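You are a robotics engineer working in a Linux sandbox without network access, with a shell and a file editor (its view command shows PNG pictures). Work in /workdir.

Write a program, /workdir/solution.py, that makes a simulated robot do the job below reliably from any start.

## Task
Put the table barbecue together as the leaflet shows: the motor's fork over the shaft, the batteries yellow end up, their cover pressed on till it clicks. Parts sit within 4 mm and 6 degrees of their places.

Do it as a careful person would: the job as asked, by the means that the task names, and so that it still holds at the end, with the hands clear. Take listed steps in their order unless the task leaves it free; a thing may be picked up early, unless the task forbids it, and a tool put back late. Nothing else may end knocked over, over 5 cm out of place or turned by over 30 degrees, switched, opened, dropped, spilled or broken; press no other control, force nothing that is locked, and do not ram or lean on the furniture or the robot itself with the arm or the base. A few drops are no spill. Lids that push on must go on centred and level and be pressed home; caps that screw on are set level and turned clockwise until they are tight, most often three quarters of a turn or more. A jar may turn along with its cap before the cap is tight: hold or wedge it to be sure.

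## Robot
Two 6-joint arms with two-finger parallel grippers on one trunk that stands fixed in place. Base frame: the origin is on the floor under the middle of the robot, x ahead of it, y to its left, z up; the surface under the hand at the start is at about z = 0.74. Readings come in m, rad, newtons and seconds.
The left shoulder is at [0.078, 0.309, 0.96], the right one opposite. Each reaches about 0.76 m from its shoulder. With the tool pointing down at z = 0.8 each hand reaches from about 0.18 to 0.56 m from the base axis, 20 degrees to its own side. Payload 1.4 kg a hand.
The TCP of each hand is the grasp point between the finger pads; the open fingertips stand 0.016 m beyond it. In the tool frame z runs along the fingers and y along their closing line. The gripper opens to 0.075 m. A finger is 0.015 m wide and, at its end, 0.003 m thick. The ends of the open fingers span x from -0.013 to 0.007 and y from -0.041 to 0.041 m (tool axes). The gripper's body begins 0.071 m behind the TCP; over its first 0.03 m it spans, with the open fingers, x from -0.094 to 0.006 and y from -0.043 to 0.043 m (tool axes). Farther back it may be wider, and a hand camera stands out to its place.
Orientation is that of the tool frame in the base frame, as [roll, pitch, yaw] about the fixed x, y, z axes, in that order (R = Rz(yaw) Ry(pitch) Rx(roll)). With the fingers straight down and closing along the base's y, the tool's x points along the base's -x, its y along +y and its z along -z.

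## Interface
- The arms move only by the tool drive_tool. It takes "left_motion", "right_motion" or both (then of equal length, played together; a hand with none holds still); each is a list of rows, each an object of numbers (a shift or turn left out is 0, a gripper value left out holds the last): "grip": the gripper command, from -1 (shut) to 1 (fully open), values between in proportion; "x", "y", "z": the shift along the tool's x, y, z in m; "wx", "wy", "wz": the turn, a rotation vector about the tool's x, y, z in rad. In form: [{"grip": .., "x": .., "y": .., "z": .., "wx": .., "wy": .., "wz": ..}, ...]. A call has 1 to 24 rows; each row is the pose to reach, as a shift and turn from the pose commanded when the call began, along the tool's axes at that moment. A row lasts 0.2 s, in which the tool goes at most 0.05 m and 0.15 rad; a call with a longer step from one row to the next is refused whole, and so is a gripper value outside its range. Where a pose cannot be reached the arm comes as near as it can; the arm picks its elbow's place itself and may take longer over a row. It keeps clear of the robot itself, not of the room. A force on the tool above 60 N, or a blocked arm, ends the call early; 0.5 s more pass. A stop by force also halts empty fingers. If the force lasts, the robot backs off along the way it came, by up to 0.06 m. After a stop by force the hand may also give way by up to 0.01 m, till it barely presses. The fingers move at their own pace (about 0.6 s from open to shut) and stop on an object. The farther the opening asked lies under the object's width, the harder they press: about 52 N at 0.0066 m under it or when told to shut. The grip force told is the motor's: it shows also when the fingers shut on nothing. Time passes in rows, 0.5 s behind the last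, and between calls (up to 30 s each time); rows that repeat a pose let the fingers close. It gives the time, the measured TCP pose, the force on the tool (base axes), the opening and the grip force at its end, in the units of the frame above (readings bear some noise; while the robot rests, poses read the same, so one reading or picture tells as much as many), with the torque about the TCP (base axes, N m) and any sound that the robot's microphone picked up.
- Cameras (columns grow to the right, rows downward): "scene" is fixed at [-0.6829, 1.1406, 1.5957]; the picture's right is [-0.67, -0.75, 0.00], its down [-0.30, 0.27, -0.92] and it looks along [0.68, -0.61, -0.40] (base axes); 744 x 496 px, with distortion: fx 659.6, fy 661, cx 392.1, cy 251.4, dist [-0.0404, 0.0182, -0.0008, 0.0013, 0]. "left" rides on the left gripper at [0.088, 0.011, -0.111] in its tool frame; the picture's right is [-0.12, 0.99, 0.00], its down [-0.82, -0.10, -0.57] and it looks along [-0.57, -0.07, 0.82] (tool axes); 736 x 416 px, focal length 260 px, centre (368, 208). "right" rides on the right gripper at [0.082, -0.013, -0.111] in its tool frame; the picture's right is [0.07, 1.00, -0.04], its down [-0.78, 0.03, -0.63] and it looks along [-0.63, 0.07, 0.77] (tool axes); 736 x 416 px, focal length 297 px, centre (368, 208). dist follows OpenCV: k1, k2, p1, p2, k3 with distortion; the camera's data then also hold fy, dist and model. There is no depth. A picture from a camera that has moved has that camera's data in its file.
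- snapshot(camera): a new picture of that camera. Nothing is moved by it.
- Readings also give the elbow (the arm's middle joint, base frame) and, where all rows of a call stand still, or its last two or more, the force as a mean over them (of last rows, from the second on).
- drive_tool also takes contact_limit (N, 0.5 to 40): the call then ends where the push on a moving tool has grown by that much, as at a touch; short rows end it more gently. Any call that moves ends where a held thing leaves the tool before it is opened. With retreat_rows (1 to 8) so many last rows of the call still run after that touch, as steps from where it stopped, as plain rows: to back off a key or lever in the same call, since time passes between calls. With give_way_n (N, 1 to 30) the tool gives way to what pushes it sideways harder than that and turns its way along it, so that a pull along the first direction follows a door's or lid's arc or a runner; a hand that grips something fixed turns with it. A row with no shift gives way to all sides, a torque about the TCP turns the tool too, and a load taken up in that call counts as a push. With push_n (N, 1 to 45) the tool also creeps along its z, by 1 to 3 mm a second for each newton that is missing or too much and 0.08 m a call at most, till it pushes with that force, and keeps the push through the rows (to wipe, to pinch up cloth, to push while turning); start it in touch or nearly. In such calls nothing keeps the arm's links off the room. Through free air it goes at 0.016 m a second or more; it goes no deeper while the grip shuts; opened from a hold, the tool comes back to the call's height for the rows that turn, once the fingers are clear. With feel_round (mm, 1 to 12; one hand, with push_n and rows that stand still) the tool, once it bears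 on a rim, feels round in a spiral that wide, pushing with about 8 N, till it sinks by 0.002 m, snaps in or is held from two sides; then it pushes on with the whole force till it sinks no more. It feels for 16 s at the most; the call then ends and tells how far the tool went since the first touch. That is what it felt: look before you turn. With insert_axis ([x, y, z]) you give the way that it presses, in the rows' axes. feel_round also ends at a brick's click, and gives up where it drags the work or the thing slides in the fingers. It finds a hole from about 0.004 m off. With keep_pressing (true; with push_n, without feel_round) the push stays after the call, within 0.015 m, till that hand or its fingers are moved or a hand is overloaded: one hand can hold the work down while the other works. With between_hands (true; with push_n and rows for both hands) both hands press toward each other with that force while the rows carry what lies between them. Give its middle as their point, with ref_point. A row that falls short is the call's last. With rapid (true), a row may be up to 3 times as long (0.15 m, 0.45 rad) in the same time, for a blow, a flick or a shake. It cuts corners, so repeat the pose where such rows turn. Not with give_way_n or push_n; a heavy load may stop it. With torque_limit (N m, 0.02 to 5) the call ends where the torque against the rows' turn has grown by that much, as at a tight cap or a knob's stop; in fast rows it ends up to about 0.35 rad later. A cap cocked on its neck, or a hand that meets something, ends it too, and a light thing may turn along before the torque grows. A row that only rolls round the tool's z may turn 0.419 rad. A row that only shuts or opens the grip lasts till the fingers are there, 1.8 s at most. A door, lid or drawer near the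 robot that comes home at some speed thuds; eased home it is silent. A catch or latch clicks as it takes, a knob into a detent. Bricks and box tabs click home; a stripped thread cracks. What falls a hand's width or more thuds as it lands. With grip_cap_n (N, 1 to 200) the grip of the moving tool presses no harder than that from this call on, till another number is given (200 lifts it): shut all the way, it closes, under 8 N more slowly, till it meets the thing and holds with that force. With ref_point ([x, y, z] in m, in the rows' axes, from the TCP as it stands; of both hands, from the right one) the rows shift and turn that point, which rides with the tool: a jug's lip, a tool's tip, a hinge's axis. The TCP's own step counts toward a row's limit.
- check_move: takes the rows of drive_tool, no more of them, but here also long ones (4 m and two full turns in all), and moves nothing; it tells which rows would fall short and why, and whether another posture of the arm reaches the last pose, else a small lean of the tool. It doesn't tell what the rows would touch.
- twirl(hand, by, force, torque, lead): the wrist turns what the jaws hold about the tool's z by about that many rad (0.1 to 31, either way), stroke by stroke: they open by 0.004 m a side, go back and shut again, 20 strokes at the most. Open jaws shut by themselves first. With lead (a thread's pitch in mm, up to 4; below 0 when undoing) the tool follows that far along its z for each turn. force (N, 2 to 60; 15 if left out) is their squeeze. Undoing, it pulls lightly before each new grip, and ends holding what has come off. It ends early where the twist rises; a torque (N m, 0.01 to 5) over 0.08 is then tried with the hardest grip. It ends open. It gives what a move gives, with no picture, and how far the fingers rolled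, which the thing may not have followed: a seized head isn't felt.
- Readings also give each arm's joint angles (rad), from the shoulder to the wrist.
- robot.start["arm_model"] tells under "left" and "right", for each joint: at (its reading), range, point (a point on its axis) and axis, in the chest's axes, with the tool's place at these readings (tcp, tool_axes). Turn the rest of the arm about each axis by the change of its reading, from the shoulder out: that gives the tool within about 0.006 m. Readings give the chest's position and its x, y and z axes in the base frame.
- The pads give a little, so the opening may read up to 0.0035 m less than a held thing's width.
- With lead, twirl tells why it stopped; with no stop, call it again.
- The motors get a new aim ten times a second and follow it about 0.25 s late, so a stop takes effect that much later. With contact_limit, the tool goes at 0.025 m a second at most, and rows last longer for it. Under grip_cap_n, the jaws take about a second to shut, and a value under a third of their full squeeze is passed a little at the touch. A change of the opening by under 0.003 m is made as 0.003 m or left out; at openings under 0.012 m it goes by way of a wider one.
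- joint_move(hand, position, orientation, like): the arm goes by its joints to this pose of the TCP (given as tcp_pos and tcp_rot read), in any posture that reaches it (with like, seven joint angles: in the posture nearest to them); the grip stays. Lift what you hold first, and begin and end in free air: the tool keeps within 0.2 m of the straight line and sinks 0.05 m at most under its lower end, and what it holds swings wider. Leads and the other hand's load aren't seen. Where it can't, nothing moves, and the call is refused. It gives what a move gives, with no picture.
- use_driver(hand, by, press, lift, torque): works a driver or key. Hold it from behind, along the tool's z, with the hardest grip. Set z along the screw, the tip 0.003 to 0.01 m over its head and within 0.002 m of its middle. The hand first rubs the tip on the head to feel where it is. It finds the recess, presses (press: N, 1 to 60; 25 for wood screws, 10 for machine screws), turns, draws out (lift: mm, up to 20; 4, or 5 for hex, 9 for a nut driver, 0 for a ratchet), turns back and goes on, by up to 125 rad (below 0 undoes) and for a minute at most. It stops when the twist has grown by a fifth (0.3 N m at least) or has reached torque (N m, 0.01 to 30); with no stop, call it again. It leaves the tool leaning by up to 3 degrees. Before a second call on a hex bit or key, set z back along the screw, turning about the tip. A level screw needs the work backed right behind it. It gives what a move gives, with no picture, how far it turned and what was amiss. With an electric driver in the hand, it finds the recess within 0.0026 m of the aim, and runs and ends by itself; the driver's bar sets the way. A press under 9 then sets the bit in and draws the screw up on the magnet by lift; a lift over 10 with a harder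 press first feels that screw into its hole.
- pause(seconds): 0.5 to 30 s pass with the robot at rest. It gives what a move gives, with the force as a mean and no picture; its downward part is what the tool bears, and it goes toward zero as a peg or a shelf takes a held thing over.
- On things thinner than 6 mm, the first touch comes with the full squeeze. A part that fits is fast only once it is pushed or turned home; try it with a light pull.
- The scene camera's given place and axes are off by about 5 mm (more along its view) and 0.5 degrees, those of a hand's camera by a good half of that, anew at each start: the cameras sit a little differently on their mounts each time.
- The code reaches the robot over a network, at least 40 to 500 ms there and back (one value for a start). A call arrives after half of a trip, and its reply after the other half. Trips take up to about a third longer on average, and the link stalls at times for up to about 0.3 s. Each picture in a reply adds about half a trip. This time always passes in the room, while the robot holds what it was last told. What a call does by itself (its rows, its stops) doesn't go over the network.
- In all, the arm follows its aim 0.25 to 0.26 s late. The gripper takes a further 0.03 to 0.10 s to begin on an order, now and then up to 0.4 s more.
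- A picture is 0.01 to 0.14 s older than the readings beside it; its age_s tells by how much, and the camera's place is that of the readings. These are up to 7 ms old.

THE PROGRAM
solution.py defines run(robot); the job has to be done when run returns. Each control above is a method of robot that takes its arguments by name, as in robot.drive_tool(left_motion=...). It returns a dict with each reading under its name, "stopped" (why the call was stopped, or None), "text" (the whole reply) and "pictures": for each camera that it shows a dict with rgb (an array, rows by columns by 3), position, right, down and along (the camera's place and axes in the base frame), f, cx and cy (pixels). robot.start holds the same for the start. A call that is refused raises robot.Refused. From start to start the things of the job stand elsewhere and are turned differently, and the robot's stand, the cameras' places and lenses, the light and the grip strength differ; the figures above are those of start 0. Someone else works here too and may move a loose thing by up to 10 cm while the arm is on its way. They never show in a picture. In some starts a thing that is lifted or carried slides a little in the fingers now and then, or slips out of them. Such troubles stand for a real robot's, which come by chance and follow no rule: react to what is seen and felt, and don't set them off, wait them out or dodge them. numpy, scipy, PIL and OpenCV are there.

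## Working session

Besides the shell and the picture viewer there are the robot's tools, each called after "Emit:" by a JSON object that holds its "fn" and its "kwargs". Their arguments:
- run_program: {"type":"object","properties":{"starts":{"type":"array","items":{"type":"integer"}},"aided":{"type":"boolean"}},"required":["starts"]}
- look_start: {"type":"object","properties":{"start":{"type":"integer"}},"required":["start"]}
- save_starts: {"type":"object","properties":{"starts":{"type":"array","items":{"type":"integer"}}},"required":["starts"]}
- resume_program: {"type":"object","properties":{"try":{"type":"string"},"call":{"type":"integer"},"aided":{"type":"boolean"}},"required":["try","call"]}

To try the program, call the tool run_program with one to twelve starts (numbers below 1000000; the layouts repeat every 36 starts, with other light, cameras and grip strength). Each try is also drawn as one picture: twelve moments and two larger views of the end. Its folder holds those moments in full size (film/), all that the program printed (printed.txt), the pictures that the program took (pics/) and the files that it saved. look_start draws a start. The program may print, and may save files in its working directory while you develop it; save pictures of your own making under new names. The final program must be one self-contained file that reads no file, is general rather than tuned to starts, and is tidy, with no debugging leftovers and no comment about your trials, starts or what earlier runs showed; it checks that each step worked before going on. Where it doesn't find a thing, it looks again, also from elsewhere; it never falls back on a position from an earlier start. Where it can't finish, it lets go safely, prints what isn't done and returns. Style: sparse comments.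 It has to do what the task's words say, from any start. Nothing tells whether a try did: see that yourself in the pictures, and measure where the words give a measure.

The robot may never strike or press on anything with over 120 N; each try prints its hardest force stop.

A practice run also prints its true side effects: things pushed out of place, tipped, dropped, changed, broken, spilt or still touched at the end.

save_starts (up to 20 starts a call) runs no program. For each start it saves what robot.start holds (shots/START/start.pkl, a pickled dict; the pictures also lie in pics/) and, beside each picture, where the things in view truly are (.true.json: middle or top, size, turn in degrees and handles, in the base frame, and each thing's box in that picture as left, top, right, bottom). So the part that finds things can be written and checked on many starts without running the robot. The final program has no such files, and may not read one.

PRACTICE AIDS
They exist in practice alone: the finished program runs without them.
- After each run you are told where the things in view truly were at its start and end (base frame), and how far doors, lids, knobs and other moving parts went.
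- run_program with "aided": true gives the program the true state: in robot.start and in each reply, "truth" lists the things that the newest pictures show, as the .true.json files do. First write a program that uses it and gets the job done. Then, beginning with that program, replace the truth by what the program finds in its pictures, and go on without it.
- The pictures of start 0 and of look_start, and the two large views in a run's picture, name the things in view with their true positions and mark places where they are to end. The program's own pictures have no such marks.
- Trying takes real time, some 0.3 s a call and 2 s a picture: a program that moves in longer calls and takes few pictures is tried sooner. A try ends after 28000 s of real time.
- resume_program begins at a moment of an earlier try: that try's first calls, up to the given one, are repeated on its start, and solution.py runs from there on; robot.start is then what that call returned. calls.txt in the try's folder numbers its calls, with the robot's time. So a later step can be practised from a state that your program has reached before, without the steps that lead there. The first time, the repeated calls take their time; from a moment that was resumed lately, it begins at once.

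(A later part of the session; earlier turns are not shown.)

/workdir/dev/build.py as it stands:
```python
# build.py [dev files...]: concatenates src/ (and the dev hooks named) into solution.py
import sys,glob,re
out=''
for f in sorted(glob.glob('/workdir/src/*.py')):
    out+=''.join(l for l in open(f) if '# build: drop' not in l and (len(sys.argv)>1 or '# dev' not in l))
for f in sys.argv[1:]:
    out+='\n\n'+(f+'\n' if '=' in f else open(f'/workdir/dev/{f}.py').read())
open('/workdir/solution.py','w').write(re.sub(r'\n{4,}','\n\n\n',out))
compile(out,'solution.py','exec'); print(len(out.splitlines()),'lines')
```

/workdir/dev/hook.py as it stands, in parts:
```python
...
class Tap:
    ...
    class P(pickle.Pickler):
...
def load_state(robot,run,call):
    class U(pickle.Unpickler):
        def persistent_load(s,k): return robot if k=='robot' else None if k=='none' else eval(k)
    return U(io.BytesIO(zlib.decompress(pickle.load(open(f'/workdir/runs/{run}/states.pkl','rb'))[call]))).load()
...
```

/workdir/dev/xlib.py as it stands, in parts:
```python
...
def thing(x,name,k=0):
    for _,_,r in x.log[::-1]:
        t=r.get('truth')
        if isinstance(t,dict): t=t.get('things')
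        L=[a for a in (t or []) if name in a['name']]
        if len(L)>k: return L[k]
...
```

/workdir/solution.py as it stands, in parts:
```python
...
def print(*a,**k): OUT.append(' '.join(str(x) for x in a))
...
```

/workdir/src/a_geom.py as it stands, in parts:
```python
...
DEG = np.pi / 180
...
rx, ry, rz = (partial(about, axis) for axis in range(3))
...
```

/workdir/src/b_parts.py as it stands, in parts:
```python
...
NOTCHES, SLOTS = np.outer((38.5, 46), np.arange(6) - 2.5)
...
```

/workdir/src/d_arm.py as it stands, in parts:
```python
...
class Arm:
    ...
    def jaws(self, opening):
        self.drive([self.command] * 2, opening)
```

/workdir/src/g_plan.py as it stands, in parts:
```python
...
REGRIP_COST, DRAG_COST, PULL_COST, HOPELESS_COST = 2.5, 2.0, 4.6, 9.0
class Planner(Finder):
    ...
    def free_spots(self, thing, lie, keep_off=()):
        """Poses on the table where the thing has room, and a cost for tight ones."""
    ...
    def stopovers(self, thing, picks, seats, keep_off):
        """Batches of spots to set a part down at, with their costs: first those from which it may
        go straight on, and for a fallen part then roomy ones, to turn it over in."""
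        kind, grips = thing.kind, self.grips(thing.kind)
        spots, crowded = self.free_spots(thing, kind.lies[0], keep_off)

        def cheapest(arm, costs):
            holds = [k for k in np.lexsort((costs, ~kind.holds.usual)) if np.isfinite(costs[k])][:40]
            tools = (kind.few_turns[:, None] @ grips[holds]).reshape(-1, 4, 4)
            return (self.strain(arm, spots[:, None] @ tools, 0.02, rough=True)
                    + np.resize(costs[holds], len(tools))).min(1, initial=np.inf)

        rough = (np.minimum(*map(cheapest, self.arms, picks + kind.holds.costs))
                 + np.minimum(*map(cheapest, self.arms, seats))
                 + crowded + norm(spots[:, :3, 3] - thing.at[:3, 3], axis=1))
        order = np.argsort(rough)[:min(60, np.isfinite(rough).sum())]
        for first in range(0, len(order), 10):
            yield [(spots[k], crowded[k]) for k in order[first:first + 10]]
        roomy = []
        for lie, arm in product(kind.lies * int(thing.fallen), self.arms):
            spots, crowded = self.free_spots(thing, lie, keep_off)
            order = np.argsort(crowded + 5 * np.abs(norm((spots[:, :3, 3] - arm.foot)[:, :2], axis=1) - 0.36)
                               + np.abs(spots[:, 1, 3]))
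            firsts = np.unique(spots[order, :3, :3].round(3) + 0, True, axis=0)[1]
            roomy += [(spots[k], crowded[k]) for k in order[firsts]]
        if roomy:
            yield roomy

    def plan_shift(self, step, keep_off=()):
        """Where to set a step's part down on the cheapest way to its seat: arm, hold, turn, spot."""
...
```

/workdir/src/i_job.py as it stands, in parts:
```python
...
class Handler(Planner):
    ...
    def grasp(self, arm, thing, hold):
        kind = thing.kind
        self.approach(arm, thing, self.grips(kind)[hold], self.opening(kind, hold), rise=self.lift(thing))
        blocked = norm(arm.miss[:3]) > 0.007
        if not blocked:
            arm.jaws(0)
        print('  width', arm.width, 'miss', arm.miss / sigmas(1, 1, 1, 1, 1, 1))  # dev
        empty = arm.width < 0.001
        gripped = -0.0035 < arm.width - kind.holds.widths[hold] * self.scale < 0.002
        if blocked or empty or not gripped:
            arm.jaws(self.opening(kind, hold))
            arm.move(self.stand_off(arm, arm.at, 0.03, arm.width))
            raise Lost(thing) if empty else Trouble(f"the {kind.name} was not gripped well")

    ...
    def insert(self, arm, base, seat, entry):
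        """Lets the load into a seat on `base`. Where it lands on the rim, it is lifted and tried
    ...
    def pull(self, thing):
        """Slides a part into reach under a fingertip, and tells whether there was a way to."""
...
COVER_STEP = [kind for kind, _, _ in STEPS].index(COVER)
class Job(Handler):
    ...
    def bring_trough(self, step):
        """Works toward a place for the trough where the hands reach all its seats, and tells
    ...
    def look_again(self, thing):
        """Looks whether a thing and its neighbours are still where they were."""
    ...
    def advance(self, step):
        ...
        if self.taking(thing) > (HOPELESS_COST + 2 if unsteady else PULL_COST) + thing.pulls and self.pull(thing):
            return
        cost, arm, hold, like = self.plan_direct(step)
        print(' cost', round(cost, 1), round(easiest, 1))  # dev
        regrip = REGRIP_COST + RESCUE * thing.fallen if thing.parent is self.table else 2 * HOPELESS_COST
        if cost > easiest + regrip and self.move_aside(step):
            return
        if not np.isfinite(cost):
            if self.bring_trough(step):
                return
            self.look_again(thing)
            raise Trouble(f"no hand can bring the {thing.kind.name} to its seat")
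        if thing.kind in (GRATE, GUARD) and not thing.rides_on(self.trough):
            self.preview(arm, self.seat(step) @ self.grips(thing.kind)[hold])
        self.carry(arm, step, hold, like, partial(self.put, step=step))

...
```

```bash
cd /workdir && cat > /tmp/e.py <<'E'
import sys; sys.path.insert(0,'/workdir/dev'); from ed import sub
sub('src/i_job.py','''        if not blocked:
            arm.jaws(0)
''','''        if not blocked:
            try:
                arm.jaws(0)
            except Trouble:
                blocked = True
''','''            if self.bring_trough(step):
                return
            self.look_again(thing)''','''            if easiest < HOPELESS_COST and self.pull(thing) or self.bring_trough(step):
                return
            self.look_again(thing)''')
sub('src/g_plan.py','''        for lie, arm in product(kind.lies * int(thing.fallen), self.arms):
            spots, crowded = self.free_spots(thing, lie, keep_off)
            order = np.argsort(crowded + 5 * np.abs(norm((spots[:, :3, 3] - arm.foot)[:, :2], axis=1) - 0.36)''',
'''        for lie, arm, out in product(kind.lies * int(thing.fallen), self.arms, (0.36, 0.48)):
            spots, crowded = self.free_spots(thing, lie, keep_off)
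            order = np.argsort(crowded + 5 * np.abs(norm((spots[:, :3, 3] - arm.foot)[:, :2], axis=1) - out)''')
E
python /tmp/e.py; python dev/build.py hook r0 && cat > /tmp/a.py <<'E'
import sys; sys.path.insert(0,'/workdir/dev'); from rp import *
job=load_state(None,'039_start195',391)
t=job.parts[COVER_STEP]
import time; t0=time.time()
pl=job.plan_shift(COVER_STEP); P(pl and (pl[0].side,pl[1:]),time.time()-t0)
E
python /tmp/a.py; cat dev/r6.py
```

```text
2773 lines
('right', (np.int64(113), 1, array([[-1.  , -0.  ,  0.  ,  0.52],
       [ 0.  , -0.  ,  1.  , -0.25],
       [ 0.  ,  1.  ,  0.  ,  0.77],
       [ 0.  ,  0.  ,  0.  ,  1.  ]]))) 7.74572491645813
def run(robot):
    tap=Tap(robot)
    try:
        job=load_state(tap,RUN,CALL)
        for t in job.things: t.pulls=getattr(t,'pulls',0)
        job.take_stock=lambda:0; job.__dict__.pop('take_stock'); Job.take_stock=lambda s:0
        act=Job.act; Job.act=lambda s:len(s.done)<UNTIL and len(LOG)<globals().get('MOST',300) and act(s)
        job.work()
    except Exception: say(traceback.format_exc()[-500:])
    finish()
```

```bash
cd /workdir && python dev/build.py hook 'RUN,CALL,UNTIL="039_start195",383,9' r6
```

```text
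2781 lines
```

Emit:
{"fn": "resume_program", "kwargs": {"try": "039_start195", "call": 383, "aided": true}}

```text
start 195: the program ran to its end; ended at 951 s after 141 calls; force stops 0; side effects: none; picture: runs/040_start195/film.png
truly, at the start (base frame, m): barbecue trough middle [0.529, -0.114, 0.82], turned -94.0 degrees; charcoal grate middle [0.32, -0.066, 0.764], turned -95.0 degrees; notched spit rest middle [0.331, -0.376, 0.773], turned -9.0 degrees; notched spit rest middle [0.338, -0.333, 0.773], turned -9.0 degrees; brass worm shaft middle [0.366, -0.45, 0.758], turned 179.0 degrees; red spit motor middle [0.306, -0.248, 0.769], turned 40.0 degrees; blue battery middle [0.664, -0.521, 0.76], turned -150.0 degrees; blue battery middle [0.53, -0.392, 0.76], turned 14.0 degrees; cogged spit middle [0.479, 0.346, 0.76], turned -91.0 degrees; cogged spit middle [0.478, 0.299, 0.76], turned -91.0 degrees; cogged spit middle [0.477, 0.25, 0.76], turned -91.0 degrees; cogged spit middle [0.476, 0.204, 0.76], turned -91.0 degrees; cogged spit middle [0.476, 0.156, 0.76], turned -91.0 degrees; cogged spit middle [0.475, 0.108, 0.76], turned -91.0 degrees; red cog guard middle [0.355, -0.568, 0.749], turned -154.0 degrees; battery cover middle [0.718, -0.325, 0.751], turned -15.0 degrees
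truly, at the end (base frame, m): barbecue trough middle [0.39, -0.07, 0.82], turned -174.0 degrees; charcoal grate middle [0.413, -0.045, 0.814], turned -174.0 degrees; notched spit rest middle [0.421, -0.121, 0.854], turned 6.0 degrees; notched spit rest middle [0.406, 0.032, 0.854], turned 6.0 degrees; brass worm shaft middle [0.422, -0.143, 0.85], turned -174.0 degrees; red spit motor middle [0.265, -0.159, 0.843], turned -174.0 degrees; cogged spit middle [0.479, 0.346, 0.76], turned -91.0 degrees; cogged spit middle [0.478, 0.299, 0.76], turned -91.0 degrees; cogged spit middle [0.477, 0.25, 0.76], turned -91.0 degrees; cogged spit middle [0.476, 0.204, 0.76], turned -91.0 degrees; cogged spit middle [0.476, 0.156, 0.76], turned -91.0 degrees; cogged spit middle [0.311, -0.017, 0.872], turned -174.0 degrees; red cog guard middle [0.355, -0.568, 0.749], turned -154.0 degrees; battery cover middle [0.26, -0.159, 0.885], turned -175.0 degrees; shaft block middle [0.366, -0.449, 0.748], turned -91.0 degrees; slotted block middle [0.335, -0.353, 0.748], turned -99.0 degrees
aside cover:r113@-135 aside cover:r182@30 cover:r0@-30 x press34! spit:l2@0 c 889s
```

```bash
cd /workdir && python dev/build.py && python -m py_compile solution.py && head -40 solution.py && grep -n "print\|note(\|open(\|truth\|pickle" solution.py; python - <<'E'
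import ast,re,collections
src=open('/workdir/solution.py').read(); T=ast.parse(src)
words=collections.Counter(re.findall(r'[A-Za-z_][A-Za-z_0-9]*',src))
for n in ast.walk(T):
    if isinstance(n,(ast.FunctionDef,ast.ClassDef)) and words[n.name]<2: print('unused def',n.name)
    if isinstance(n,ast.Name) and isinstance(n.ctx,ast.Store) and words[n.id]<2: print('unused name',n.id,n.lineno)
    if isinstance(n,ast.Attribute) and isinstance(n.ctx,ast.Store) and words[n.attr]<2: print('unused attr',n.attr)
    if isinstance(n,ast.alias) and words[(n.asname or n.name).split('.')[0]]<2: print('unused import',n.name)
for f in ast.walk(T):
    if isinstance(f,ast.FunctionDef):
        st={n.id for n in ast.walk(f) if isinstance(n,ast.Name) and isinstance(n.ctx,ast.Store)}|{a.arg for a in f.args.args}
        ld={n.id for n in ast.walk(f) if isinstance(n,ast.Name) and isinstance(n.ctx,ast.Load)}
        for x in st-ld-{'_','self'}: print('unused local',f.name,x)
print(max(map(len,src.splitlines())))
E
grep -n "#" solution.py
```

```text
2634 lines
"""Puts the table barbecue together.

Every part is found by fitting the edges of a solid model to the pictures. The hands are
steered by where their own cameras see the part and its seat.
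"""
from copy import copy
from functools import cache, partial
from itertools import product

import cv2
import numpy as np
from numpy.linalg import inv, norm
from scipy.linalg import block_diag
from scipy.sparse import csr_matrix
from scipy.sparse.csgraph import dijkstra
from scipy.spatial import ConvexHull
from scipy.spatial.transform import Rotation

MM = 0.001
DEG = np.pi / 180
UP = np.array([0.0, 0.0, 1.0])
HANDS = ("left", "right")


class Trouble(Exception):
    """A step has not worked."""


class Lost(Trouble):
    """A thing is not where it was thought to be."""

    def __init__(self, thing):
        super().__init__(f"the {thing.kind.name} is not where it should be")
        self.thing = thing


# ---------------------------------------------------------------- geometry

def pose(rotation=np.eye(3), position=(0, 0, 0)):
    count = np.broadcast_shapes(np.shape(rotation)[:-2], np.shape(position)[:-1])
896:        self.note(robot.start)
1007:    def note(self, reply):
1030:            self.note(self.robot.drive_tool(**{f"{self.side}_motion": rows}))
1072:            self.note(self.robot.joint_move(
1082:        self.note(self.robot.drive_tool(**{f"{self.side}_motion": [{}] * 8}, push_n=force))
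1486:def footprint(points, spacing=0.014):
1564:                for point in footprint(apply(lie, kind.shape.probes * self.scale), 0.008):
1858:        outline = footprint(apply(lie, thing.kind.shape.probes) * self.scale)
1969:        outline, plans = footprint(corners - top), []
2006:        outline = footprint(np.concatenate([apply(self.seat_on_trough(step), kind.shape.probes * self.scale)
2036:        outline = footprint(np.concatenate([apply(inv(here) @ t.body[1], t.kind.shape.probes)
2622:                    print(f"While clearing up: {trouble}.")
2625:        print(f"Not done: {', '.join(left)}." if left else "The barbecue is put together.")
2633:        print(f"Stopped: {trouble}.")
unused def on_level
119
37:# ---------------------------------------------------------------- geometry
119:# ---------------------------------------------------------------- solid models
250:# ---------------------------------------------------------------- the kit, at its nominal size
377:RESCUE = 4.5  # the cost of a hold that is meant for fallen parts
472:# What each rack holds, where, and how loosely.
477:# The leaflet's steps, with each part's seat in the trough's axes: its place and its turn.
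487:# ---------------------------------------------------------------- pictures
673:    prior = block_diag(inv(spread), 1)  # a seventh value swells the round solids
744:# ---------------------------------------------------------------- what is known, and how well
825:# ---------------------------------------------------------------- the arms
834:PAD = 0.0075  # from the TCP to the middle of the pads' ends
836:# Joint offsets and gains, sag, the foot's shift and tilt, the tool's, and a rest that drifts.
903:    # kinematics
983:    # as a member of the filter
1005:    # motion
1089:# ---------------------------------------------------------------- seeing and moving in the room
1131:    # seeing
1320:    # moving
1464:# ---------------------------------------------------------------- the table from above
1492:# ---------------------------------------------------------------- finding things
1732:# ---------------------------------------------------------------- planning
1761:    # grips
1832:    # the table from above
1983:    # the trough's place
2115:# ---------------------------------------------------------------- handling the parts
2450:# ---------------------------------------------------------------- the job
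```

```bash
cd /workdir && grep -n "def on_level" -B3 -A8 src/*.py; grep -rn on_level dev/*.py | head -3
```

```text
src/c_view.py-83-        p = (np.asarray(pixels, float) - self.centre) / self.f
src/c_view.py-84-        return np.insert(p, 2, 1, -1) @ self.camera[:3, :3].T
src/c_view.py-85-
src/c_view.py:86:    def on_level(self, pixels, z):
src/c_view.py-87-        ray = self.ray(pixels)
src/c_view.py-88-        return self.eye + ray * (z - self.eye[2]) / np.minimum(ray[..., 2:], -1e-3)
src/c_view.py-89-
src/c_view.py-90-    def index(self, pixels):
src/c_view.py-91-        whole = np.clip(np.rint(pixels), 0, [self.width - 1, self.height - 1]).astype(int)
src/c_view.py-92-        return whole[..., 1], whole[..., 0]
src/c_view.py-93-
src/c_view.py-94-    def shows(self, points):
```

```bash
cd /workdir && sed -i '86,89d' src/c_view.py && sed -n 80,90p src/c_view.py && grep -n "\.ray(" src/*.py | head -3; python dev/build.py && python -m py_compile solution.py && cp solution.py /tmp/final_v1.py
```

```text
        return self.f * p[..., :2] / np.maximum(p[..., 2:], 1e-3) + self.centre, p[..., 2]

    def ray(self, pixels):
        p = (np.asarray(pixels, float) - self.centre) / self.f
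        return np.insert(p, 2, 1, -1) @ self.camera[:3, :3].T

    def index(self, pixels):
        whole = np.clip(np.rint(pixels), 0, [self.width - 1, self.height - 1]).astype(int)
        return whole[..., 1], whole[..., 0]

    def shows(self, points):
2630 lines
```

```bash
cd /workdir && grep -n "ray\b" src/*.py | grep -v array | head; ls runs | tail -3
```

```text
src/c_view.py:82:    def ray(self, pixels):
039_start194
039_start195
040_start195
```

```bash
cd /workdir && sed -i '82,85d' src/c_view.py && sed -n 76,88p src/c_view.py && python dev/build.py && python -m py_compile solution.py && cp solution.py /tmp/final_v1.py && cat > dev/unused.py <<'E'
import ast,re,collections
src=open('/workdir/solution.py').read(); T=ast.parse(src)
attrs={n.attr for n in ast.walk(T) if isinstance(n,ast.Attribute) and isinstance(n.ctx,ast.Load)}
names={n.id for n in ast.walk(T) if isinstance(n,ast.Name) and isinstance(n.ctx,ast.Load)}
for n in ast.walk(T):
    if isinstance(n,(ast.FunctionDef,ast.ClassDef)) and n.name not in attrs|names and not n.name.startswith('__'): print('unused def',n.name)
    if isinstance(n,ast.Name) and isinstance(n.ctx,ast.Store) and n.id not in names|attrs|{'_'}: print('unused name',n.id,n.lineno)
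    if isinstance(n,ast.Attribute) and isinstance(n.ctx,ast.Store) and n.attr not in attrs: print('unused attr',n.attr)
    if isinstance(n,ast.alias) and (n.asname or n.name).split('.')[0] not in names: print('unused import',n.name)
E
python dev/unused.py
```

```text
        return self.camera[:3, 3]

    def project(self, points):
        p = (points - self.eye) @ self.camera[:3, :3]
        return self.f * p[..., :2] / np.maximum(p[..., 2:], 1e-3) + self.centre, p[..., 2]

    def index(self, pixels):
        whole = np.clip(np.rint(pixels), 0, [self.width - 1, self.height - 1]).astype(int)
        return whole[..., 1], whole[..., 0]

    def shows(self, points):
        pixels, depth = self.project(points)
        return (self.clear[self.index(pixels)] > 0) & (depth > 0.02)
2626 lines
unused def run
```

Emit:
{"fn": "run_program", "kwargs": {"starts": [300,301,302,303,304,305,306,307]}}

```text
start 300: the program ran to its end; ended at 967 s after 579 calls; force stops 0; side effects: none; picture: runs/041_start300/film.png
truly, at the start (base frame, m): barbecue trough middle [0.621, -0.121, 0.82], turned 19.0 degrees; charcoal grate middle [0.337, -0.003, 0.768], turned -115.0 degrees; notched spit rest middle [0.328, -0.32, 0.776], turned -3.0 degrees; notched spit rest middle [0.33, -0.276, 0.776], turned -3.0 degrees; brass worm shaft middle [0.325, -0.4, 0.762], turned -174.0 degrees; red spit motor middle [0.352, -0.219, 0.772], turned 91.0 degrees; blue battery middle [0.496, -0.307, 0.764], turned -84.0 degrees; blue battery middle [0.582, -0.491, 0.764], turned 108.0 degrees; cogged spit middle [0.441, 0.394, 0.763], turned -96.0 degrees; cogged spit middle [0.436, 0.35, 0.763], turned -96.0 degrees; cogged spit middle [0.432, 0.305, 0.763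], turned -96.0 degrees; cogged spit middle [0.427, 0.261, 0.763], turned -96.0 degrees; cogged spit middle [0.422, 0.215, 0.763], turned -96.0 degrees; cogged spit middle [0.418, 0.171, 0.763], turned -96.0 degrees; red cog guard middle [0.335, -0.472, 0.753], turned 8.0 degrees; battery cover middle [0.365, -0.584, 0.754], turned 51.0 degrees
truly, at the end (base frame, m): barbecue trough middle [0.369, -0.08, 0.82], turned -173.0 degrees; charcoal grate middle [0.389, -0.055, 0.814], turned 5.0 degrees; notched spit rest middle [0.399, -0.127, 0.853], turned 7.0 degrees; notched spit rest middle [0.383, 0.017, 0.853], turned 7.0 degrees; brass worm shaft middle [0.401, -0.147, 0.849], turned -173.0 degrees; red spit motor middle [0.252, -0.165, 0.842], turned -174.0 degrees; cogged spit middle [0.48, -0.008, 0.87], turned -174.0 degrees; cogged spit middle [0.444, -0.014, 0.87], turned -174.0 degrees; cogged spit middle [0.405, -0.017, 0.87], turned -174.0 degrees; cogged spit middle [0.369, -0.022, 0.87], turned -174.0 degrees; cogged spit middle [0.332, -0.025, 0.87], turned -174.0 degrees; cogged spit middle [0.295, -0.03, 0.87], turned -174.0 degrees; red cog guard middle [0.403, -0.165, 0.9], turned 6.0 degrees; battery cover middle [0.246, -0.165, 0.882], turned -173.0 degrees; shaft block middle [0.325, -0.4, 0.752], turned -84.0 degrees; slotted block middle [0.329, -0.298, 0.752], turned -93.0 degrees
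The barbecue is put together.

start 301: the program ran to its end; ended at 1146 s after 666 calls; force stops 0; side effects: none; picture: runs/041_start301/film.png
truly, at the start (base frame, m): barbecue trough middle [0.735, -0.023, 0.827], turned -3.0 degrees; charcoal grate middle [0.346, -0.022, 0.772], turned -89.0 degrees; notched spit rest middle [0.407, -0.314, 0.781], turned 6.0 degrees; notched spit rest middle [0.402, -0.271, 0.781], turned 6.0 degrees; brass worm shaft middle [0.39, -0.415, 0.766], turned -167.0 degrees; red spit motor middle [0.378, -0.192, 0.777], turned -89.0 degrees; blue battery middle [0.603, -0.277, 0.768], turned 46.0 degrees; blue battery middle [0.506, -0.155, 0.768], turned -12.0 degrees; cogged spit middle [0.356, 0.421, 0.767], turned -82.0 degrees; cogged spit middle [0.363, 0.375, 0.767], turned -82.0 degrees; cogged spit middle [0.37, 0.327, 0.767], turned -82.0 degrees; cogged spit middle [0.377, 0.28, 0.767], turned -81.0 degrees; cogged spit middle [0.383, 0.234, 0.767], turned -82.0 degrees; cogged spit middle [0.39, 0.187, 0.767], turned -82.0 degrees; red cog guard middle [0.488, -0.549, 0.756], turned -8.0 degrees; battery cover middle [0.756, -0.289, 0.758], turned 20.0 degrees
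truly, at the end (base frame, m): barbecue trough middle [0.448, -0.005, 0.827], turned -150.0 degrees; charcoal grate middle [0.458, 0.029, 0.821], turned -150.0 degrees; notched spit rest middle [0.419, 0.094, 0.861], turned 30.0 degrees; notched spit rest middle [0.497, -0.037, 0.861], turned 31.0 degrees; brass worm shaft middle [0.509, -0.056, 0.857], turned -150.0 degrees; red spit motor middle [0.372, -0.138, 0.851], turned -150.0 degrees; cogged spit middle [0.523, 0.111, 0.88], turned -150.0 degrees; cogged spit middle [0.489, 0.091, 0.88], turned -149.0 degrees; cogged spit middle [0.456, 0.07, 0.88], turned -150.0 degrees; cogged spit middle [0.421, 0.051, 0.88], turned -150.0 degrees; cogged spit middle [0.388, 0.03, 0.88], turned -150.0 degrees; cogged spit middle [0.354, 0.011, 0.88], turned -150.0 degrees; red cog guard middle [0.518, -0.072, 0.911], turned 30.0 degrees; battery cover middle [0.367, -0.14, 0.892], turned 31.0 degrees; shaft block middle [0.39, -0.415, 0.755], turned -77.0 degrees; spit rack middle [0.411, 0.31, 0.757], turned -82.0 degrees
The barbecue is put together.

start 302: the program ran to its end; ended at 1236 s after 687 calls; force stops 0; side effects: none; picture: runs/041_start302/film.png
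truly, at the start (base frame, m): barbecue trough middle [0.501, -0.098, 0.824], turned -94.0 degrees; charcoal grate middle [0.311, -0.058, 0.769], turned -93.0 degrees; notched spit rest middle [0.333, -0.38, 0.778], turned 6.0 degrees; notched spit rest middle [0.329, -0.34, 0.778], turned 6.0 degrees; brass worm shaft middle [0.417, -0.442, 0.763], turned -169.0 degrees; red spit motor middle [0.319, -0.256, 0.774], turned 47.0 degrees; blue battery middle [0.593, -0.383, 0.765], turned 69.0 degrees; blue battery middle [0.625, -0.329, 0.765], turned 22.0 degrees; cogged spit middle [0.372, 0.361, 0.764], turned -89.0 degrees; cogged spit middle [0.373, 0.314, 0.764], turned -89.0 degrees; cogged spit middle [0.374, 0.267, 0.764], turned -89.0 degrees; cogged spit middle [0.375, 0.22, 0.764], turned -89.0 degrees; cogged spit middle [0.376, 0.172, 0.764], turned -89.0 degrees; cogged spit middle [0.377, 0.125, 0.764], turned -89.0 degrees; red cog guard middle [0.371, -0.553, 0.753], turned 173.0 degrees; battery cover middle [0.623, -0.541, 0.755], turned 142.0 degrees
truly, at the end (base frame, m): barbecue trough middle [0.38, -0.054, 0.824], turned -166.0 degrees; charcoal grate middle [0.399, -0.025, 0.818], turned -166.0 degrees; notched spit rest middle [0.379, 0.049, 0.859], turned 14.0 degrees; notched spit rest middle [0.418, -0.099, 0.859], turned 14.0 degrees; brass worm shaft middle [0.424, -0.119, 0.854], turned -166.0 degrees; red spit motor middle [0.27, -0.159, 0.848], turned -166.0 degrees; cogged spit middle [0.485, 0.037, 0.877], turned -166.0 degrees; cogged spit middle [0.447, 0.027, 0.877], turned -166.0 degrees; cogged spit middle [0.409, 0.017, 0.877], turned -166.0 degrees; cogged spit middle [0.37, 0.007, 0.877], turned -166.0 degrees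; cogged spit middle [0.332, -0.003, 0.877], turned -166.0 degrees; cogged spit middle [0.294, -0.012, 0.877], turned -166.0 degrees; red cog guard middle [0.428, -0.138, 0.908], turned -166.0 degrees; battery cover middle [0.265, -0.16, 0.889], turned -166.0 degrees; slotted block middle [0.331, -0.36, 0.752], turned -84.0 degrees; shaft block middle [0.418, -0.442, 0.752], turned -79.0 degrees
The barbecue is put together.

start 303: the program ran to its end; ended at 967 s after 624 calls; force stops 0; side effects: none; picture: runs/041_start303/film.png
truly, at the start (base frame, m): barbecue trough middle [0.529, -0.114, 0.82], turned -94.0 degrees; charcoal grate middle [0.32, -0.066, 0.764], turned -95.0 degrees; notched spit rest middle [0.331, -0.376, 0.773], turned -9.0 degrees; notched spit rest middle [0.338, -0.333, 0.773], turned -9.0 degrees; brass worm shaft middle [0.366, -0.45, 0.758], turned 179.0 degrees; red spit motor middle [0.306, -0.248, 0.769], turned 40.0 degrees; blue battery middle [0.664, -0.521, 0.76], turned -150.0 degrees; blue battery middle [0.53, -0.392, 0.76], turned 14.0 degrees; cogged spit middle [0.479, 0.346, 0.76], turned -91.0 degrees; cogged spit middle [0.478, 0.299, 0.76], turned -91.0 degrees; cogged spit middle [0.477, 0.25, 0.76], turned -91.0 degrees; cogged spit middle [0.476, 0.204, 0.76], turned -91.0 degrees; cogged spit middle [0.476, 0.156, 0.76], turned -91.0 degrees; cogged spit middle [0.475, 0.108, 0.76], turned -91.0 degrees; red cog guard middle [0.355, -0.568, 0.749], turned -154.0 degrees; battery cover middle [0.718, -0.325, 0.751], turned -15.0 degrees
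truly, at the end (base frame, m): barbecue trough middle [0.395, -0.072, 0.82], turned -175.0 degrees; charcoal grate middle [0.418, -0.046, 0.814], turned -175.0 degrees; notched spit rest middle [0.427, -0.123, 0.854], turned 5.0 degrees; notched spit rest middle [0.412, 0.03, 0.854], turned 6.0 degrees; brass worm shaft middle [0.428, -0.144, 0.85], turned -175.0 degrees; red spit motor middle [0.27, -0.159, 0.843], turned -175.0 degrees; cogged spit middle [0.515, 0.005, 0.872], turned -175.0 degrees; cogged spit middle [0.475, -0.003, 0.872], turned -174.0 degrees; cogged spit middle [0.436, -0.007, 0.872], turned -175.0 degrees; cogged spit middle [0.397, -0.01, 0.872], turned -175.0 degrees; cogged spit middle [0.358, -0.012, 0.872], turned -175.0 degrees; cogged spit middle [0.318, -0.017, 0.872], turned -175.0 degrees; red cog guard middle [0.43, -0.162, 0.904], turned -175.0 degrees; battery cover middle [0.265, -0.16, 0.885], turned -175.0 degrees; shaft block middle [0.366, -0.45, 0.748], turned -91.0 degrees; slotted block middle [0.335, -0.355, 0.748], turned -99.0 degrees
The barbecue is put together.

start 304: the program ran to its end; ended at 933 s after 612 calls; force stops 0; side effects: none; picture: runs/041_start304/film.png
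truly, at the start (base frame, m): barbecue trough middle [0.618, -0.041, 0.821], turned 0.0 degrees; charcoal grate middle [0.343, 0.007, 0.768], turned -92.0 degrees; notched spit rest middle [0.399, -0.3, 0.776], turned -16.0 degrees; notched spit rest middle [0.41, -0.259, 0.776], turned -16.0 degrees; brass worm shaft middle [0.382, -0.378, 0.762], turned 171.0 degrees; red spit motor middle [0.261, -0.167, 0.772], turned -34.0 degrees; blue battery middle [0.664, -0.426, 0.764], turned 10.0 degrees; blue battery middle [0.558, -0.25, 0.764], turned 2.0 degrees; cogged spit middle [0.468, 0.387, 0.763], turned -92.0 degrees; cogged spit middle [0.466, 0.342, 0.763], turned -92.0 degrees; cogged spit middle [0.464, 0.295, 0.763], turned -92.0 degrees; cogged spit middle [0.462, 0.25, 0.763], turned -92.0 degrees; cogged spit middle [0.46, 0.204, 0.763], turned -92.0 degrees; cogged spit middle [0.458, 0.158, 0.763], turned -92.0 degrees; red cog guard middle [0.321, -0.491, 0.752], turned 166.0 degrees; battery cover middle [0.58, -0.518, 0.754], turned 98.0 degrees
truly, at the end (base frame, m): barbecue trough middle [0.41, -0.041, 0.821], turned -115.0 degrees; charcoal grate middle [0.4, -0.009, 0.815], turned 65.0 degrees; notched spit rest middle [0.467, -0.039, 0.854], turned 66.0 degrees; notched spit rest middle [0.333, 0.022, 0.854], turned 65.0 degrees; brass worm shaft middle [0.485, -0.049, 0.85], turned -115.0 degrees; red spit motor middle [0.422, -0.187, 0.844], turned -115.0 degrees; cogged spit middle [0.407, 0.094, 0.872], turned -115.0 degrees; cogged spit middle [0.391, 0.059, 0.872], turned -115.0 degrees; cogged spit middle [0.375, 0.024, 0.872], turned -115.0 degrees; cogged spit middle [0.359, -0.01, 0.872], turned -115.0 degrees; cogged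 spit middle [0.342, -0.045, 0.872], turned -115.0 degrees; cogged spit middle [0.327, -0.079, 0.872], turned -115.0 degrees; red cog guard middle [0.503, -0.055, 0.902], turned -114.0 degrees; battery cover middle [0.42, -0.192, 0.884], turned 65.0 degrees; shaft block middle [0.382, -0.377, 0.751], turned -99.0 degrees; slotted block middle [0.404, -0.281, 0.751], turned -106.0 degrees
The barbecue is put together.

start 305: the program ran to its end; ended at 1027 s after 658 calls; force stops 0; side effects: none; picture: runs/041_start305/film.png
truly, at the start (base frame, m): barbecue trough middle [0.445, -0.087, 0.819], turned -99.0 degrees; charcoal grate middle [0.231, -0.025, 0.767], turned 87.0 degrees; notched spit rest middle [0.299, -0.325, 0.775], turned -2.0 degrees; notched spit rest middle [0.3, -0.284, 0.775], turned -2.0 degrees; brass worm shaft middle [0.306, -0.413, 0.761], turned 5.0 degrees; red spit motor middle [0.23, -0.196, 0.771], turned 28.0 degrees; blue battery middle [0.459, -0.353, 0.763], turned -156.0 degrees; blue battery middle [0.681, -0.275, 0.763], turned -67.0 degrees; cogged spit middle [0.369, 0.419, 0.762], turned -98.0 degrees; cogged spit middle [0.362, 0.373, 0.762], turned -98.0 degrees; cogged spit middle [0.356, 0.328, 0.762], turned -98.0 degrees; cogged spit middle [0.349, 0.284, 0.762], turned -98.0 degrees; cogged spit middle [0.343, 0.239, 0.762], turned -98.0 degrees; cogged spit middle [0.337, 0.194, 0.762], turned -98.0 degrees; red cog guard middle [0.433, -0.502, 0.751], turned -179.0 degrees; battery cover middle [0.714, -0.353, 0.753], turned -173.0 degrees
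truly, at the end (base frame, m): barbecue trough middle [0.389, -0.054, 0.819], turned -141.0 degrees; charcoal grate middle [0.394, -0.022, 0.814], turned 39.0 degrees; notched spit rest middle [0.44, -0.079, 0.852], turned 39.0 degrees; notched spit rest middle [0.349, 0.035, 0.852], turned 39.0 degrees; brass worm shaft middle [0.454, -0.094, 0.848], turned 39.0 degrees; red spit motor middle [0.336, -0.191, 0.842], turned -141.0 degrees; cogged spit middle [0.445, 0.066, 0.87], turned -141.0 degrees; cogged spit middle [0.417, 0.042, 0.87], turned -141.0 degrees; cogged spit middle [0.386, 0.019, 0.87], turned -141.0 degrees; cogged spit middle [0.357, -0.005, 0.87], turned -141.0 degrees; cogged spit middle [0.328, -0.029, 0.87], turned -141.0 degrees; cogged spit middle [0.299, -0.053, 0.87], turned -141.0 degrees; red cog guard middle [0.463, -0.109, 0.899], turned -141.0 degrees; battery cover middle [0.332, -0.194, 0.882], turned 39.0 degrees; shaft block middle [0.306, -0.413, 0.75], turned -85.0 degrees; slotted block middle [0.299, -0.306, 0.75], turned -92.0 degrees
The barbecue is put together.

start 306: the program ran to its end; ended at 1184 s after 671 calls; force stops 0; side effects: none; picture: runs/041_start306/film.png
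truly, at the start (base frame, m): barbecue trough middle [0.644, 0.153, 0.818], turned 2.0 degrees; charcoal grate middle [0.406, 0.189, 0.765], turned -86.0 degrees; notched spit rest middle [0.461, -0.148, 0.774], turned 21.0 degrees; notched spit rest middle [0.446, -0.109, 0.774], turned 21.0 degrees; brass worm shaft middle [0.471, -0.22, 0.759], turned -163.0 degrees; red spit motor middle [0.409, -0.003, 0.77], turned 42.0 degrees; blue battery middle [0.607, -0.054, 0.762], turned -34.0 degrees; blue battery middle [0.572, -0.033, 0.762], turned -94.0 degrees; cogged spit middle [0.377, 0.581, 0.761], turned -77.0 degrees; cogged spit middle [0.387, 0.537, 0.761], turned -77.0 degrees; cogged spit middle [0.397, 0.492, 0.761], turned -77.0 degrees; cogged spit middle [0.407, 0.449, 0.761], turned -77.0 degrees; cogged spit middle [0.417, 0.405, 0.761], turned -77.0 degrees; cogged spit middle [0.427, 0.36, 0.761], turned -77.0 degrees; red cog guard middle [0.568, -0.336, 0.75], turned 153.0 degrees; spit rack middle [0.438, 0.479, 0.751], turned -77.0 degrees
truly, at the end (base frame, m): barbecue trough middle [0.453, 0.106, 0.818], turned -175.0 degrees; charcoal grate middle [0.476, 0.131, 0.813], turned -175.0 degrees; notched spit rest middle [0.469, 0.203, 0.851], turned 5.0 degrees; notched spit rest middle [0.481, 0.057, 0.851], turned 5.0 degrees; brass worm shaft middle [0.485, 0.037, 0.847], turned -175.0 degrees; red spit motor middle [0.331, 0.025, 0.841], turned -175.0 degrees; cogged spit middle [0.566, 0.173, 0.869], turned -176.0 degrees; cogged spit middle [0.529, 0.17, 0.869], turned -175.0 degrees; cogged spit middle [0.491, 0.168, 0.869], turned -176.0 degrees; cogged spit middle [0.453, 0.165, 0.869], turned -176.0 degrees; cogged spit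 middle [0.416, 0.162, 0.869], turned -176.0 degrees; cogged spit middle [0.379, 0.158, 0.869], turned -176.0 degrees; red cog guard middle [0.485, 0.019, 0.899], turned -175.0 degrees; battery cover middle [0.326, 0.024, 0.881], turned 4.0 degrees; spit rack middle [0.438, 0.479, 0.751], turned -77.0 degrees; shaft block middle [0.471, -0.217, 0.749], turned -73.0 degrees
The barbecue is put together.

start 307: the program ran to its end; ended at 1043 s after 589 calls; force stops 0; side effects: none; picture: runs/041_start307/film.png
truly, at the start (base frame, m): barbecue trough middle [0.522, -0.062, 0.817], turned -102.0 degrees; charcoal grate middle [0.312, 0.049, 0.765], turned -93.0 degrees; notched spit rest middle [0.393, -0.308, 0.773], turned -9.0 degrees; notched spit rest middle [0.4, -0.264, 0.773], turned -9.0 degrees; brass worm shaft middle [0.357, -0.378, 0.759], turned -180.0 degrees; red spit motor middle [0.244, -0.142, 0.769], turned 59.0 degrees; blue battery middle [0.547, -0.275, 0.761], turned -146.0 degrees; blue battery middle [0.327, -0.153, 0.761], turned -97.0 degrees; cogged spit middle [0.487, 0.441, 0.76], turned -91.0 degrees; cogged spit middle [0.487, 0.396, 0.76], turned -91.0 degrees; cogged spit middle [0.486, 0.351, 0.76], turned -91.0 degrees; cogged spit middle [0.486, 0.306, 0.76], turned -91.0 degrees; cogged spit middle [0.486, 0.261, 0.76], turned -91.0 degrees; cogged spit middle [0.485, 0.216, 0.76], turned -91.0 degrees; red cog guard middle [0.337, -0.496, 0.75], turned 3.0 degrees; battery cover middle [0.702, -0.373, 0.751], turned -108.0 degrees
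truly, at the end (base frame, m): barbecue trough middle [0.371, 0.023, 0.817], turned 180.0 degrees; charcoal grate middle [0.394, 0.045, 0.811], turned 180.0 degrees; notched spit rest middle [0.394, -0.027, 0.85], turned 0.0 degrees; notched spit rest middle [0.395, 0.118, 0.85], turned 0.0 degrees; brass worm shaft middle [0.393, -0.048, 0.846], turned -180.0 degrees; red spit motor middle [0.244, -0.047, 0.84], turned 180.0 degrees; cogged spit middle [0.489, 0.08, 0.867], turned 180.0 degrees; cogged spit middle [0.451, 0.082, 0.867], turned 180.0 degrees; cogged spit middle [0.413, 0.083, 0.867], turned 180.0 degrees; cogged spit middle [0.376, 0.082, 0.867], turned 180.0 degrees; cogged spit middle [0.338, 0.081, 0.867], turned 179.0 degrees; cogged spit middle [0.301, 0.081, 0.867], turned 180.0 degrees; red cog guard middle [0.396, -0.066, 0.897], turned 0.0 degrees; battery cover middle [0.239, -0.047, 0.879], turned 0.0 degrees; shaft block middle [0.357, -0.378, 0.749], turned -90.0 degrees; slotted block middle [0.397, -0.286, 0.749], turned -99.0 degrees
The barbecue is put together.
```

```bash
cd /workdir && ls runs/041_start300 runs/041_start300/film; ls runs/041_start300/pics | tail -5; cat dev/eo.py
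```

```text
runs/041_start300:
calls.txt
film
film.png
pics
printed.txt
solution.py

runs/041_start300/film:
00_0s.png
01_28s.png
02_88s.png
03_114s.png
04_144s.png
05_212s.png
06_325s.png
07_406s.png
08_501s.png
09_627s.png
10_863s.png
11_967s.png
611_right.png
620_right.json
620_right.png
625_right.json
625_right.png
# eo.py RUNS: compact end offsets from seats (aided runs)
import sys,pickle,glob; sys.path.insert(0,'/workdir/src')
from b_parts import *
for f in sorted(sum([glob.glob(f'/workdir/runs/{r}*/log.pkl') for r in sys.argv[1:]],[])):
    D=pickle.load(open(f,'rb')); T={}
    for _,_,r in D['log']:
        N={}
        for a in r.get('truth') or []: N.setdefault(a['name'].split()[-1],[]).append(a)
        for k,v in N.items():
            if k!='spit' or len(v)==6: T[k]=v
    t=T['trough'][0]; s=t['size'][0]/.312
    M=pose(rz(t['yaw']*DEG),(*t['centre'][:2],t['foot_top_z'][0]+.002))@shift(-.025*s,-.0225*s)
    P=lambda n:np.array([apply(inv(M),a['centre'])/s/MM for a in T[n]])
    sp=P('spit'); sp=sp[np.argsort(-sp[:,0])]
    print(f.split('/')[3][1:],'spit y',(sp[:,1]+38.7).round(1),'shaft',P('shaft')[0,0].round(1),'grate',P('grate')[0,:2].round(1),'guard',(P('guard')[0,:2]-[0,113.8]).round(1))
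```

View /workdir/runs/041_start303/film.png

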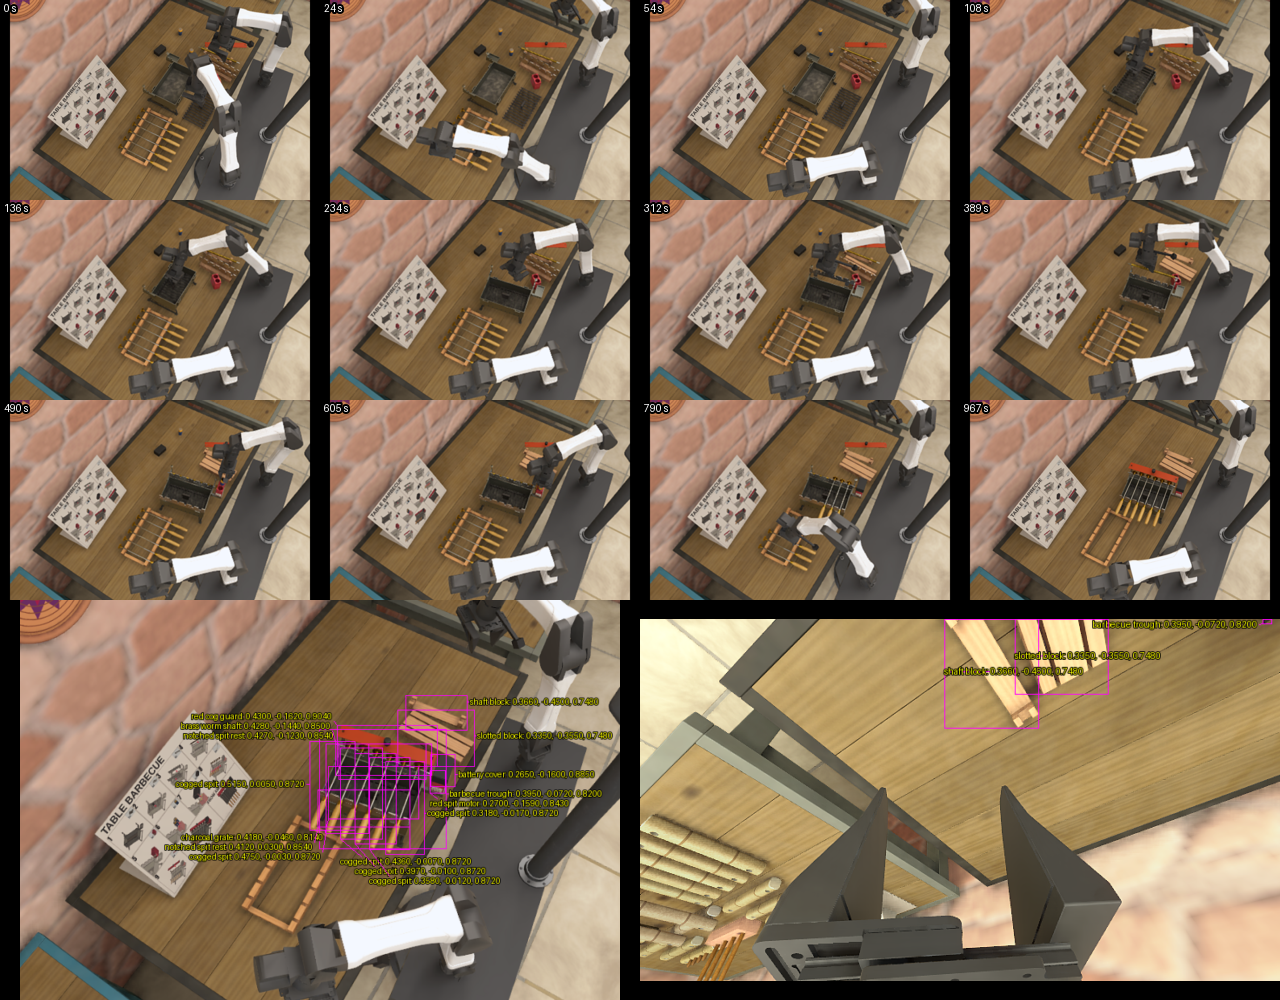

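```bash
cd /workdir && sed -n '/^STEPS/,$p' src/b_parts.py; grep -n "click\|snap\|thud\|left the tool" runs/041_start30*/calls.txt | cut -c1-170 | head -40; sed -n 1,4p runs/041_start300/calls.txt | cut -c1-200
```

```text
STEPS = ([(GRATE, (0, 0, 47.7), 0)]
         + [(REST, (0, s * 74.85, 110.5), 0) for s in SIDES]
         + [(SHAFT, (0.8, 96.6, 110.6), 0), (MOTOR, (160.25, 96.45, 72.1), 0)]
         + [(BATTERY, (160.25, 96.45 + s * 15.2, 107.6), 0) for s in SIDES]
         + [(COVER, (160.2, 96.7, 131), 0)]
         + [(SPIT, (x, -38.7, 133.6), 90) for x in NOTCHES[::-1]]
         + [(GUARD, (0, 113.8, 150.6), 0)])
runs/041_start300/calls.txt:1:1 0.1 s snapshot
runs/041_start300/calls.txt:2:2 0.6 s snapshot
runs/041_start300/calls.txt:8:8 10.1 s snapshot
runs/041_start300/calls.txt:10:10 14.7 s snapshot
runs/041_start300/calls.txt:12:12 18.8 s snapshot
runs/041_start300/calls.txt:14:14 21.7 s snapshot
runs/041_start300/calls.txt:16:16 24.7 s snapshot
runs/041_start300/calls.txt:18:18 28.3 s snapshot
runs/041_start300/calls.txt:22:22 37.6 s snapshot
runs/041_start300/calls.txt:24:24 42.2 s snapshot
runs/041_start300/calls.txt:26:26 46.1 s snapshot
runs/041_start300/calls.txt:28:28 49.1 s snapshot
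runs/041_start300/calls.txt:30:30 52.1 s snapshot
runs/041_start300/calls.txt:32:32 55.7 s snapshot
runs/041_start300/calls.txt:33:33 56.0 s snapshot
runs/041_start300/calls.txt:37:37 93.5 s snapshot
runs/041_start300/calls.txt:39:39 97.5 s snapshot
runs/041_start300/calls.txt:42:42 101.2 s snapshot
runs/041_start300/calls.txt:45:45 104.6 s snapshot
runs/041_start300/calls.txt:47:47 106.5 s snapshot
runs/041_start300/calls.txt:50:50 114.3 s snapshot
runs/041_start300/calls.txt:52:52 117.2 s snapshot
runs/041_start300/calls.txt:71:71 141.3 s snapshot
runs/041_start300/calls.txt:75:75 146.4 s snapshot
runs/041_start300/calls.txt:80:80 153.7 s snapshot
runs/041_start300/calls.txt:82:82 188.0 s snapshot
runs/041_start300/calls.txt:85:85 191.9 s snapshot
runs/041_start300/calls.txt:98:98 226.7 s snapshot
runs/041_start300/calls.txt:101:101 260.5 s snapshot
runs/041_start300/calls.txt:103:103 264.6 s snapshot
runs/041_start300/calls.txt:106:106 270.2 s snapshot
runs/041_start300/calls.txt:109:109 273.7 s snapshot
runs/041_start300/calls.txt:112:112 277.1 s snapshot
runs/041_start300/calls.txt:114:114 279.2 s snapshot
runs/041_start300/calls.txt:116:116 284.3 s snapshot
runs/041_start300/calls.txt:118:118 286.8 s snapshot
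runs/041_start300/calls.txt:128:128 299.5 s snapshot
runs/041_start300/calls.txt:133:133 306.4 s snapshot
runs/041_start300/calls.txt:135:135 309.6 s snapshot
runs/041_start300/calls.txt:138:138 313.1 s snapshot
1 0.1 s snapshot
2 0.6 s snapshot
3 3.5 s drive_tool
4 4.4 s joint_move
```

```bash
cd /workdir && cat > dev/meas.py <<'E'
# meas.py FILE: offsets (mm) from the seats, from the end lists typed as: start | trough x y yaw | grate | rest | rest | shaft | motor | 6 spits | guard | cover
import sys; sys.path.insert(0,'/workdir/src')
from b_parts import *
from scipy.optimize import least_squares
np.set_printoptions(precision=1,suppress=True,linewidth=200)
for line in open(sys.argv[1]):
    v=np.array(line.split(),float); n,yaw=v[0],v[3]; p=np.r_[v[1:3],v[4:]].reshape(-1,2)
    def local(q): return (p-q[:2])@rz(q[2]*DEG)[:2,:2]/q[3]
    L=local([*(p[2]+p[3])/2,yaw,1])
    if L[2,1]<L[3,1]: p[[2,3]]=p[[3,2]]
    p[6:12]=p[6:12][np.argsort(L[6:12,0])]
    N=np.array([(25,22.5),(0,0),(0,74.85),(0,-74.85),(0.8,96.6),(154.75,96.45)]+[(x,-37.2) for x in sorted(NOTCHES)]+[(0,113.8),(160.2,96.6)])
    W=np.ones((14,2)); W[0]=2; W[1]=0; W[4,0]=0; W[6:12,1]=0; W[12]=0
    r=least_squares(lambda q:np.r_[((local(q)-N)*W).ravel(),1.5*(q[2]-yaw)],[*(p[2]+p[3])/2,yaw,1])
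    o=(local(r.x)-N)*r.x[3]; d=norm(o,axis=1)
    print(int(n),f'scale {r.x[3]:.3f} grate {d[1]:.1f} rests',d[2:4],f'shaft {d[4]:.1f} motor {d[5]:.1f} spits y',o[6:12,1],f'guard {d[12]:.1f} cover {d[13]:.1f}  MAX {d[1:].max():.1f}')
E
cat > dev/ends.txt <<'E'
300 369 -80 -173 389 -55 399 -127 383 17 401 -147 252 -165 480 -8 444 -14 405 -17 369 -22 332 -25 295 -30 403 -165 246 -165
301 448 -5 -150 458 29 419 94 497 -37 509 -56 372 -138 523 111 489 91 456 70 421 51 388 30 354 11 518 -72 367 -140
302 380 -54 -166 399 -25 379 49 418 -99 424 -119 270 -159 485 37 447 27 409 17 370 7 332 -3 294 -12 428 -138 265 -160
303 395 -72 -175 418 -46 427 -123 412 30 428 -144 270 -159 515 5 475 -3 436 -7 397 -10 358 -12 318 -17 430 -162 265 -160
304 410 -41 -115 400 -9 467 -39 333 22 485 -49 422 -187 407 94 391 59 375 24 359 -10 342 -45 327 -79 503 -55 420 -192
305 389 -54 -141 394 -22 440 -79 349 35 454 -94 336 -191 445 66 417 42 386 19 357 -5 328 -29 299 -53 463 -109 332 -194
306 453 106 -175 476 131 469 203 481 57 485 37 331 25 566 173 529 170 491 168 453 165 416 162 379 158 485 19 326 24
307 371 23 180 394 45 394 -27 395 118 393 -48 244 -47 489 80 451 82 413 83 376 82 338 81 301 81 396 -66 239 -47
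E
python dev/meas.py dev/ends.txt; grep -hv "s snapshot$\|s drive_tool$\|s joint_move$" runs/041_start30*/calls.txt | cut -c1-150 | head
```

```text
300 scale 0.970 grate 2.1 rests [0.4 0.2] shaft 1.6 motor 0.5 spits y [-1.2  0.9 -0.4  0.7 -0.3  0.6] guard 0.1 cover 0.8  MAX 2.1
301 scale 1.022 grate 1.0 rests [0.9 0.2] shaft 2.0 motor 0.7 spits y [-0.4 -0.5  0.8 -0.6  0.6 -0.3] guard 0.8 cover 0.4  MAX 2.0
302 scale 1.020 grate 0.1 rests [0.3 1.1] shaft 2.3 motor 0.2 spits y [-0.9 -0.6 -0.2 -0.2  0.2 -0.5] guard 0.8 cover 0.7  MAX 2.3
303 scale 1.026 grate 1.5 rests [0.8 0.7] shaft 1.4 motor 0.1 spits y [-4.7 -0.3  0.3 -0.2 -1.6 -0.2] guard 0.8 cover 0.6  MAX 4.8
304 scale 0.987 grate 0.4 rests [0.7 0.5] shaft 1.3 motor 0.2 spits y [-0.3 -0.   0.2  0.  -0.7  0.1] guard 1.4 cover 0.1  MAX 1.4
305 scale 0.980 grate 0.7 rests [0.7 0.8] shaft 1.8 motor 0.7 spits y [ 0.1  1.2 -0.4  0.   0.5  1. ] guard 1.6 cover 0.3  MAX 1.8
306 scale 0.977 grate 1.2 rests [0.2 0.5] shaft 3.5 motor 0.9 spits y [ 0.6  0.7 -0.2 -0.1 -0.   1.1] guard 1.2 cover 0.4  MAX 3.5
307 scale 0.970 grate 0.8 rests [0.5 0.2] shaft 0.7 motor 0.6 spits y [ 0.8 -1.  -1.8 -0.6  0.6  0.8] guard 2.0 cover 0.7  MAX 2.0
```

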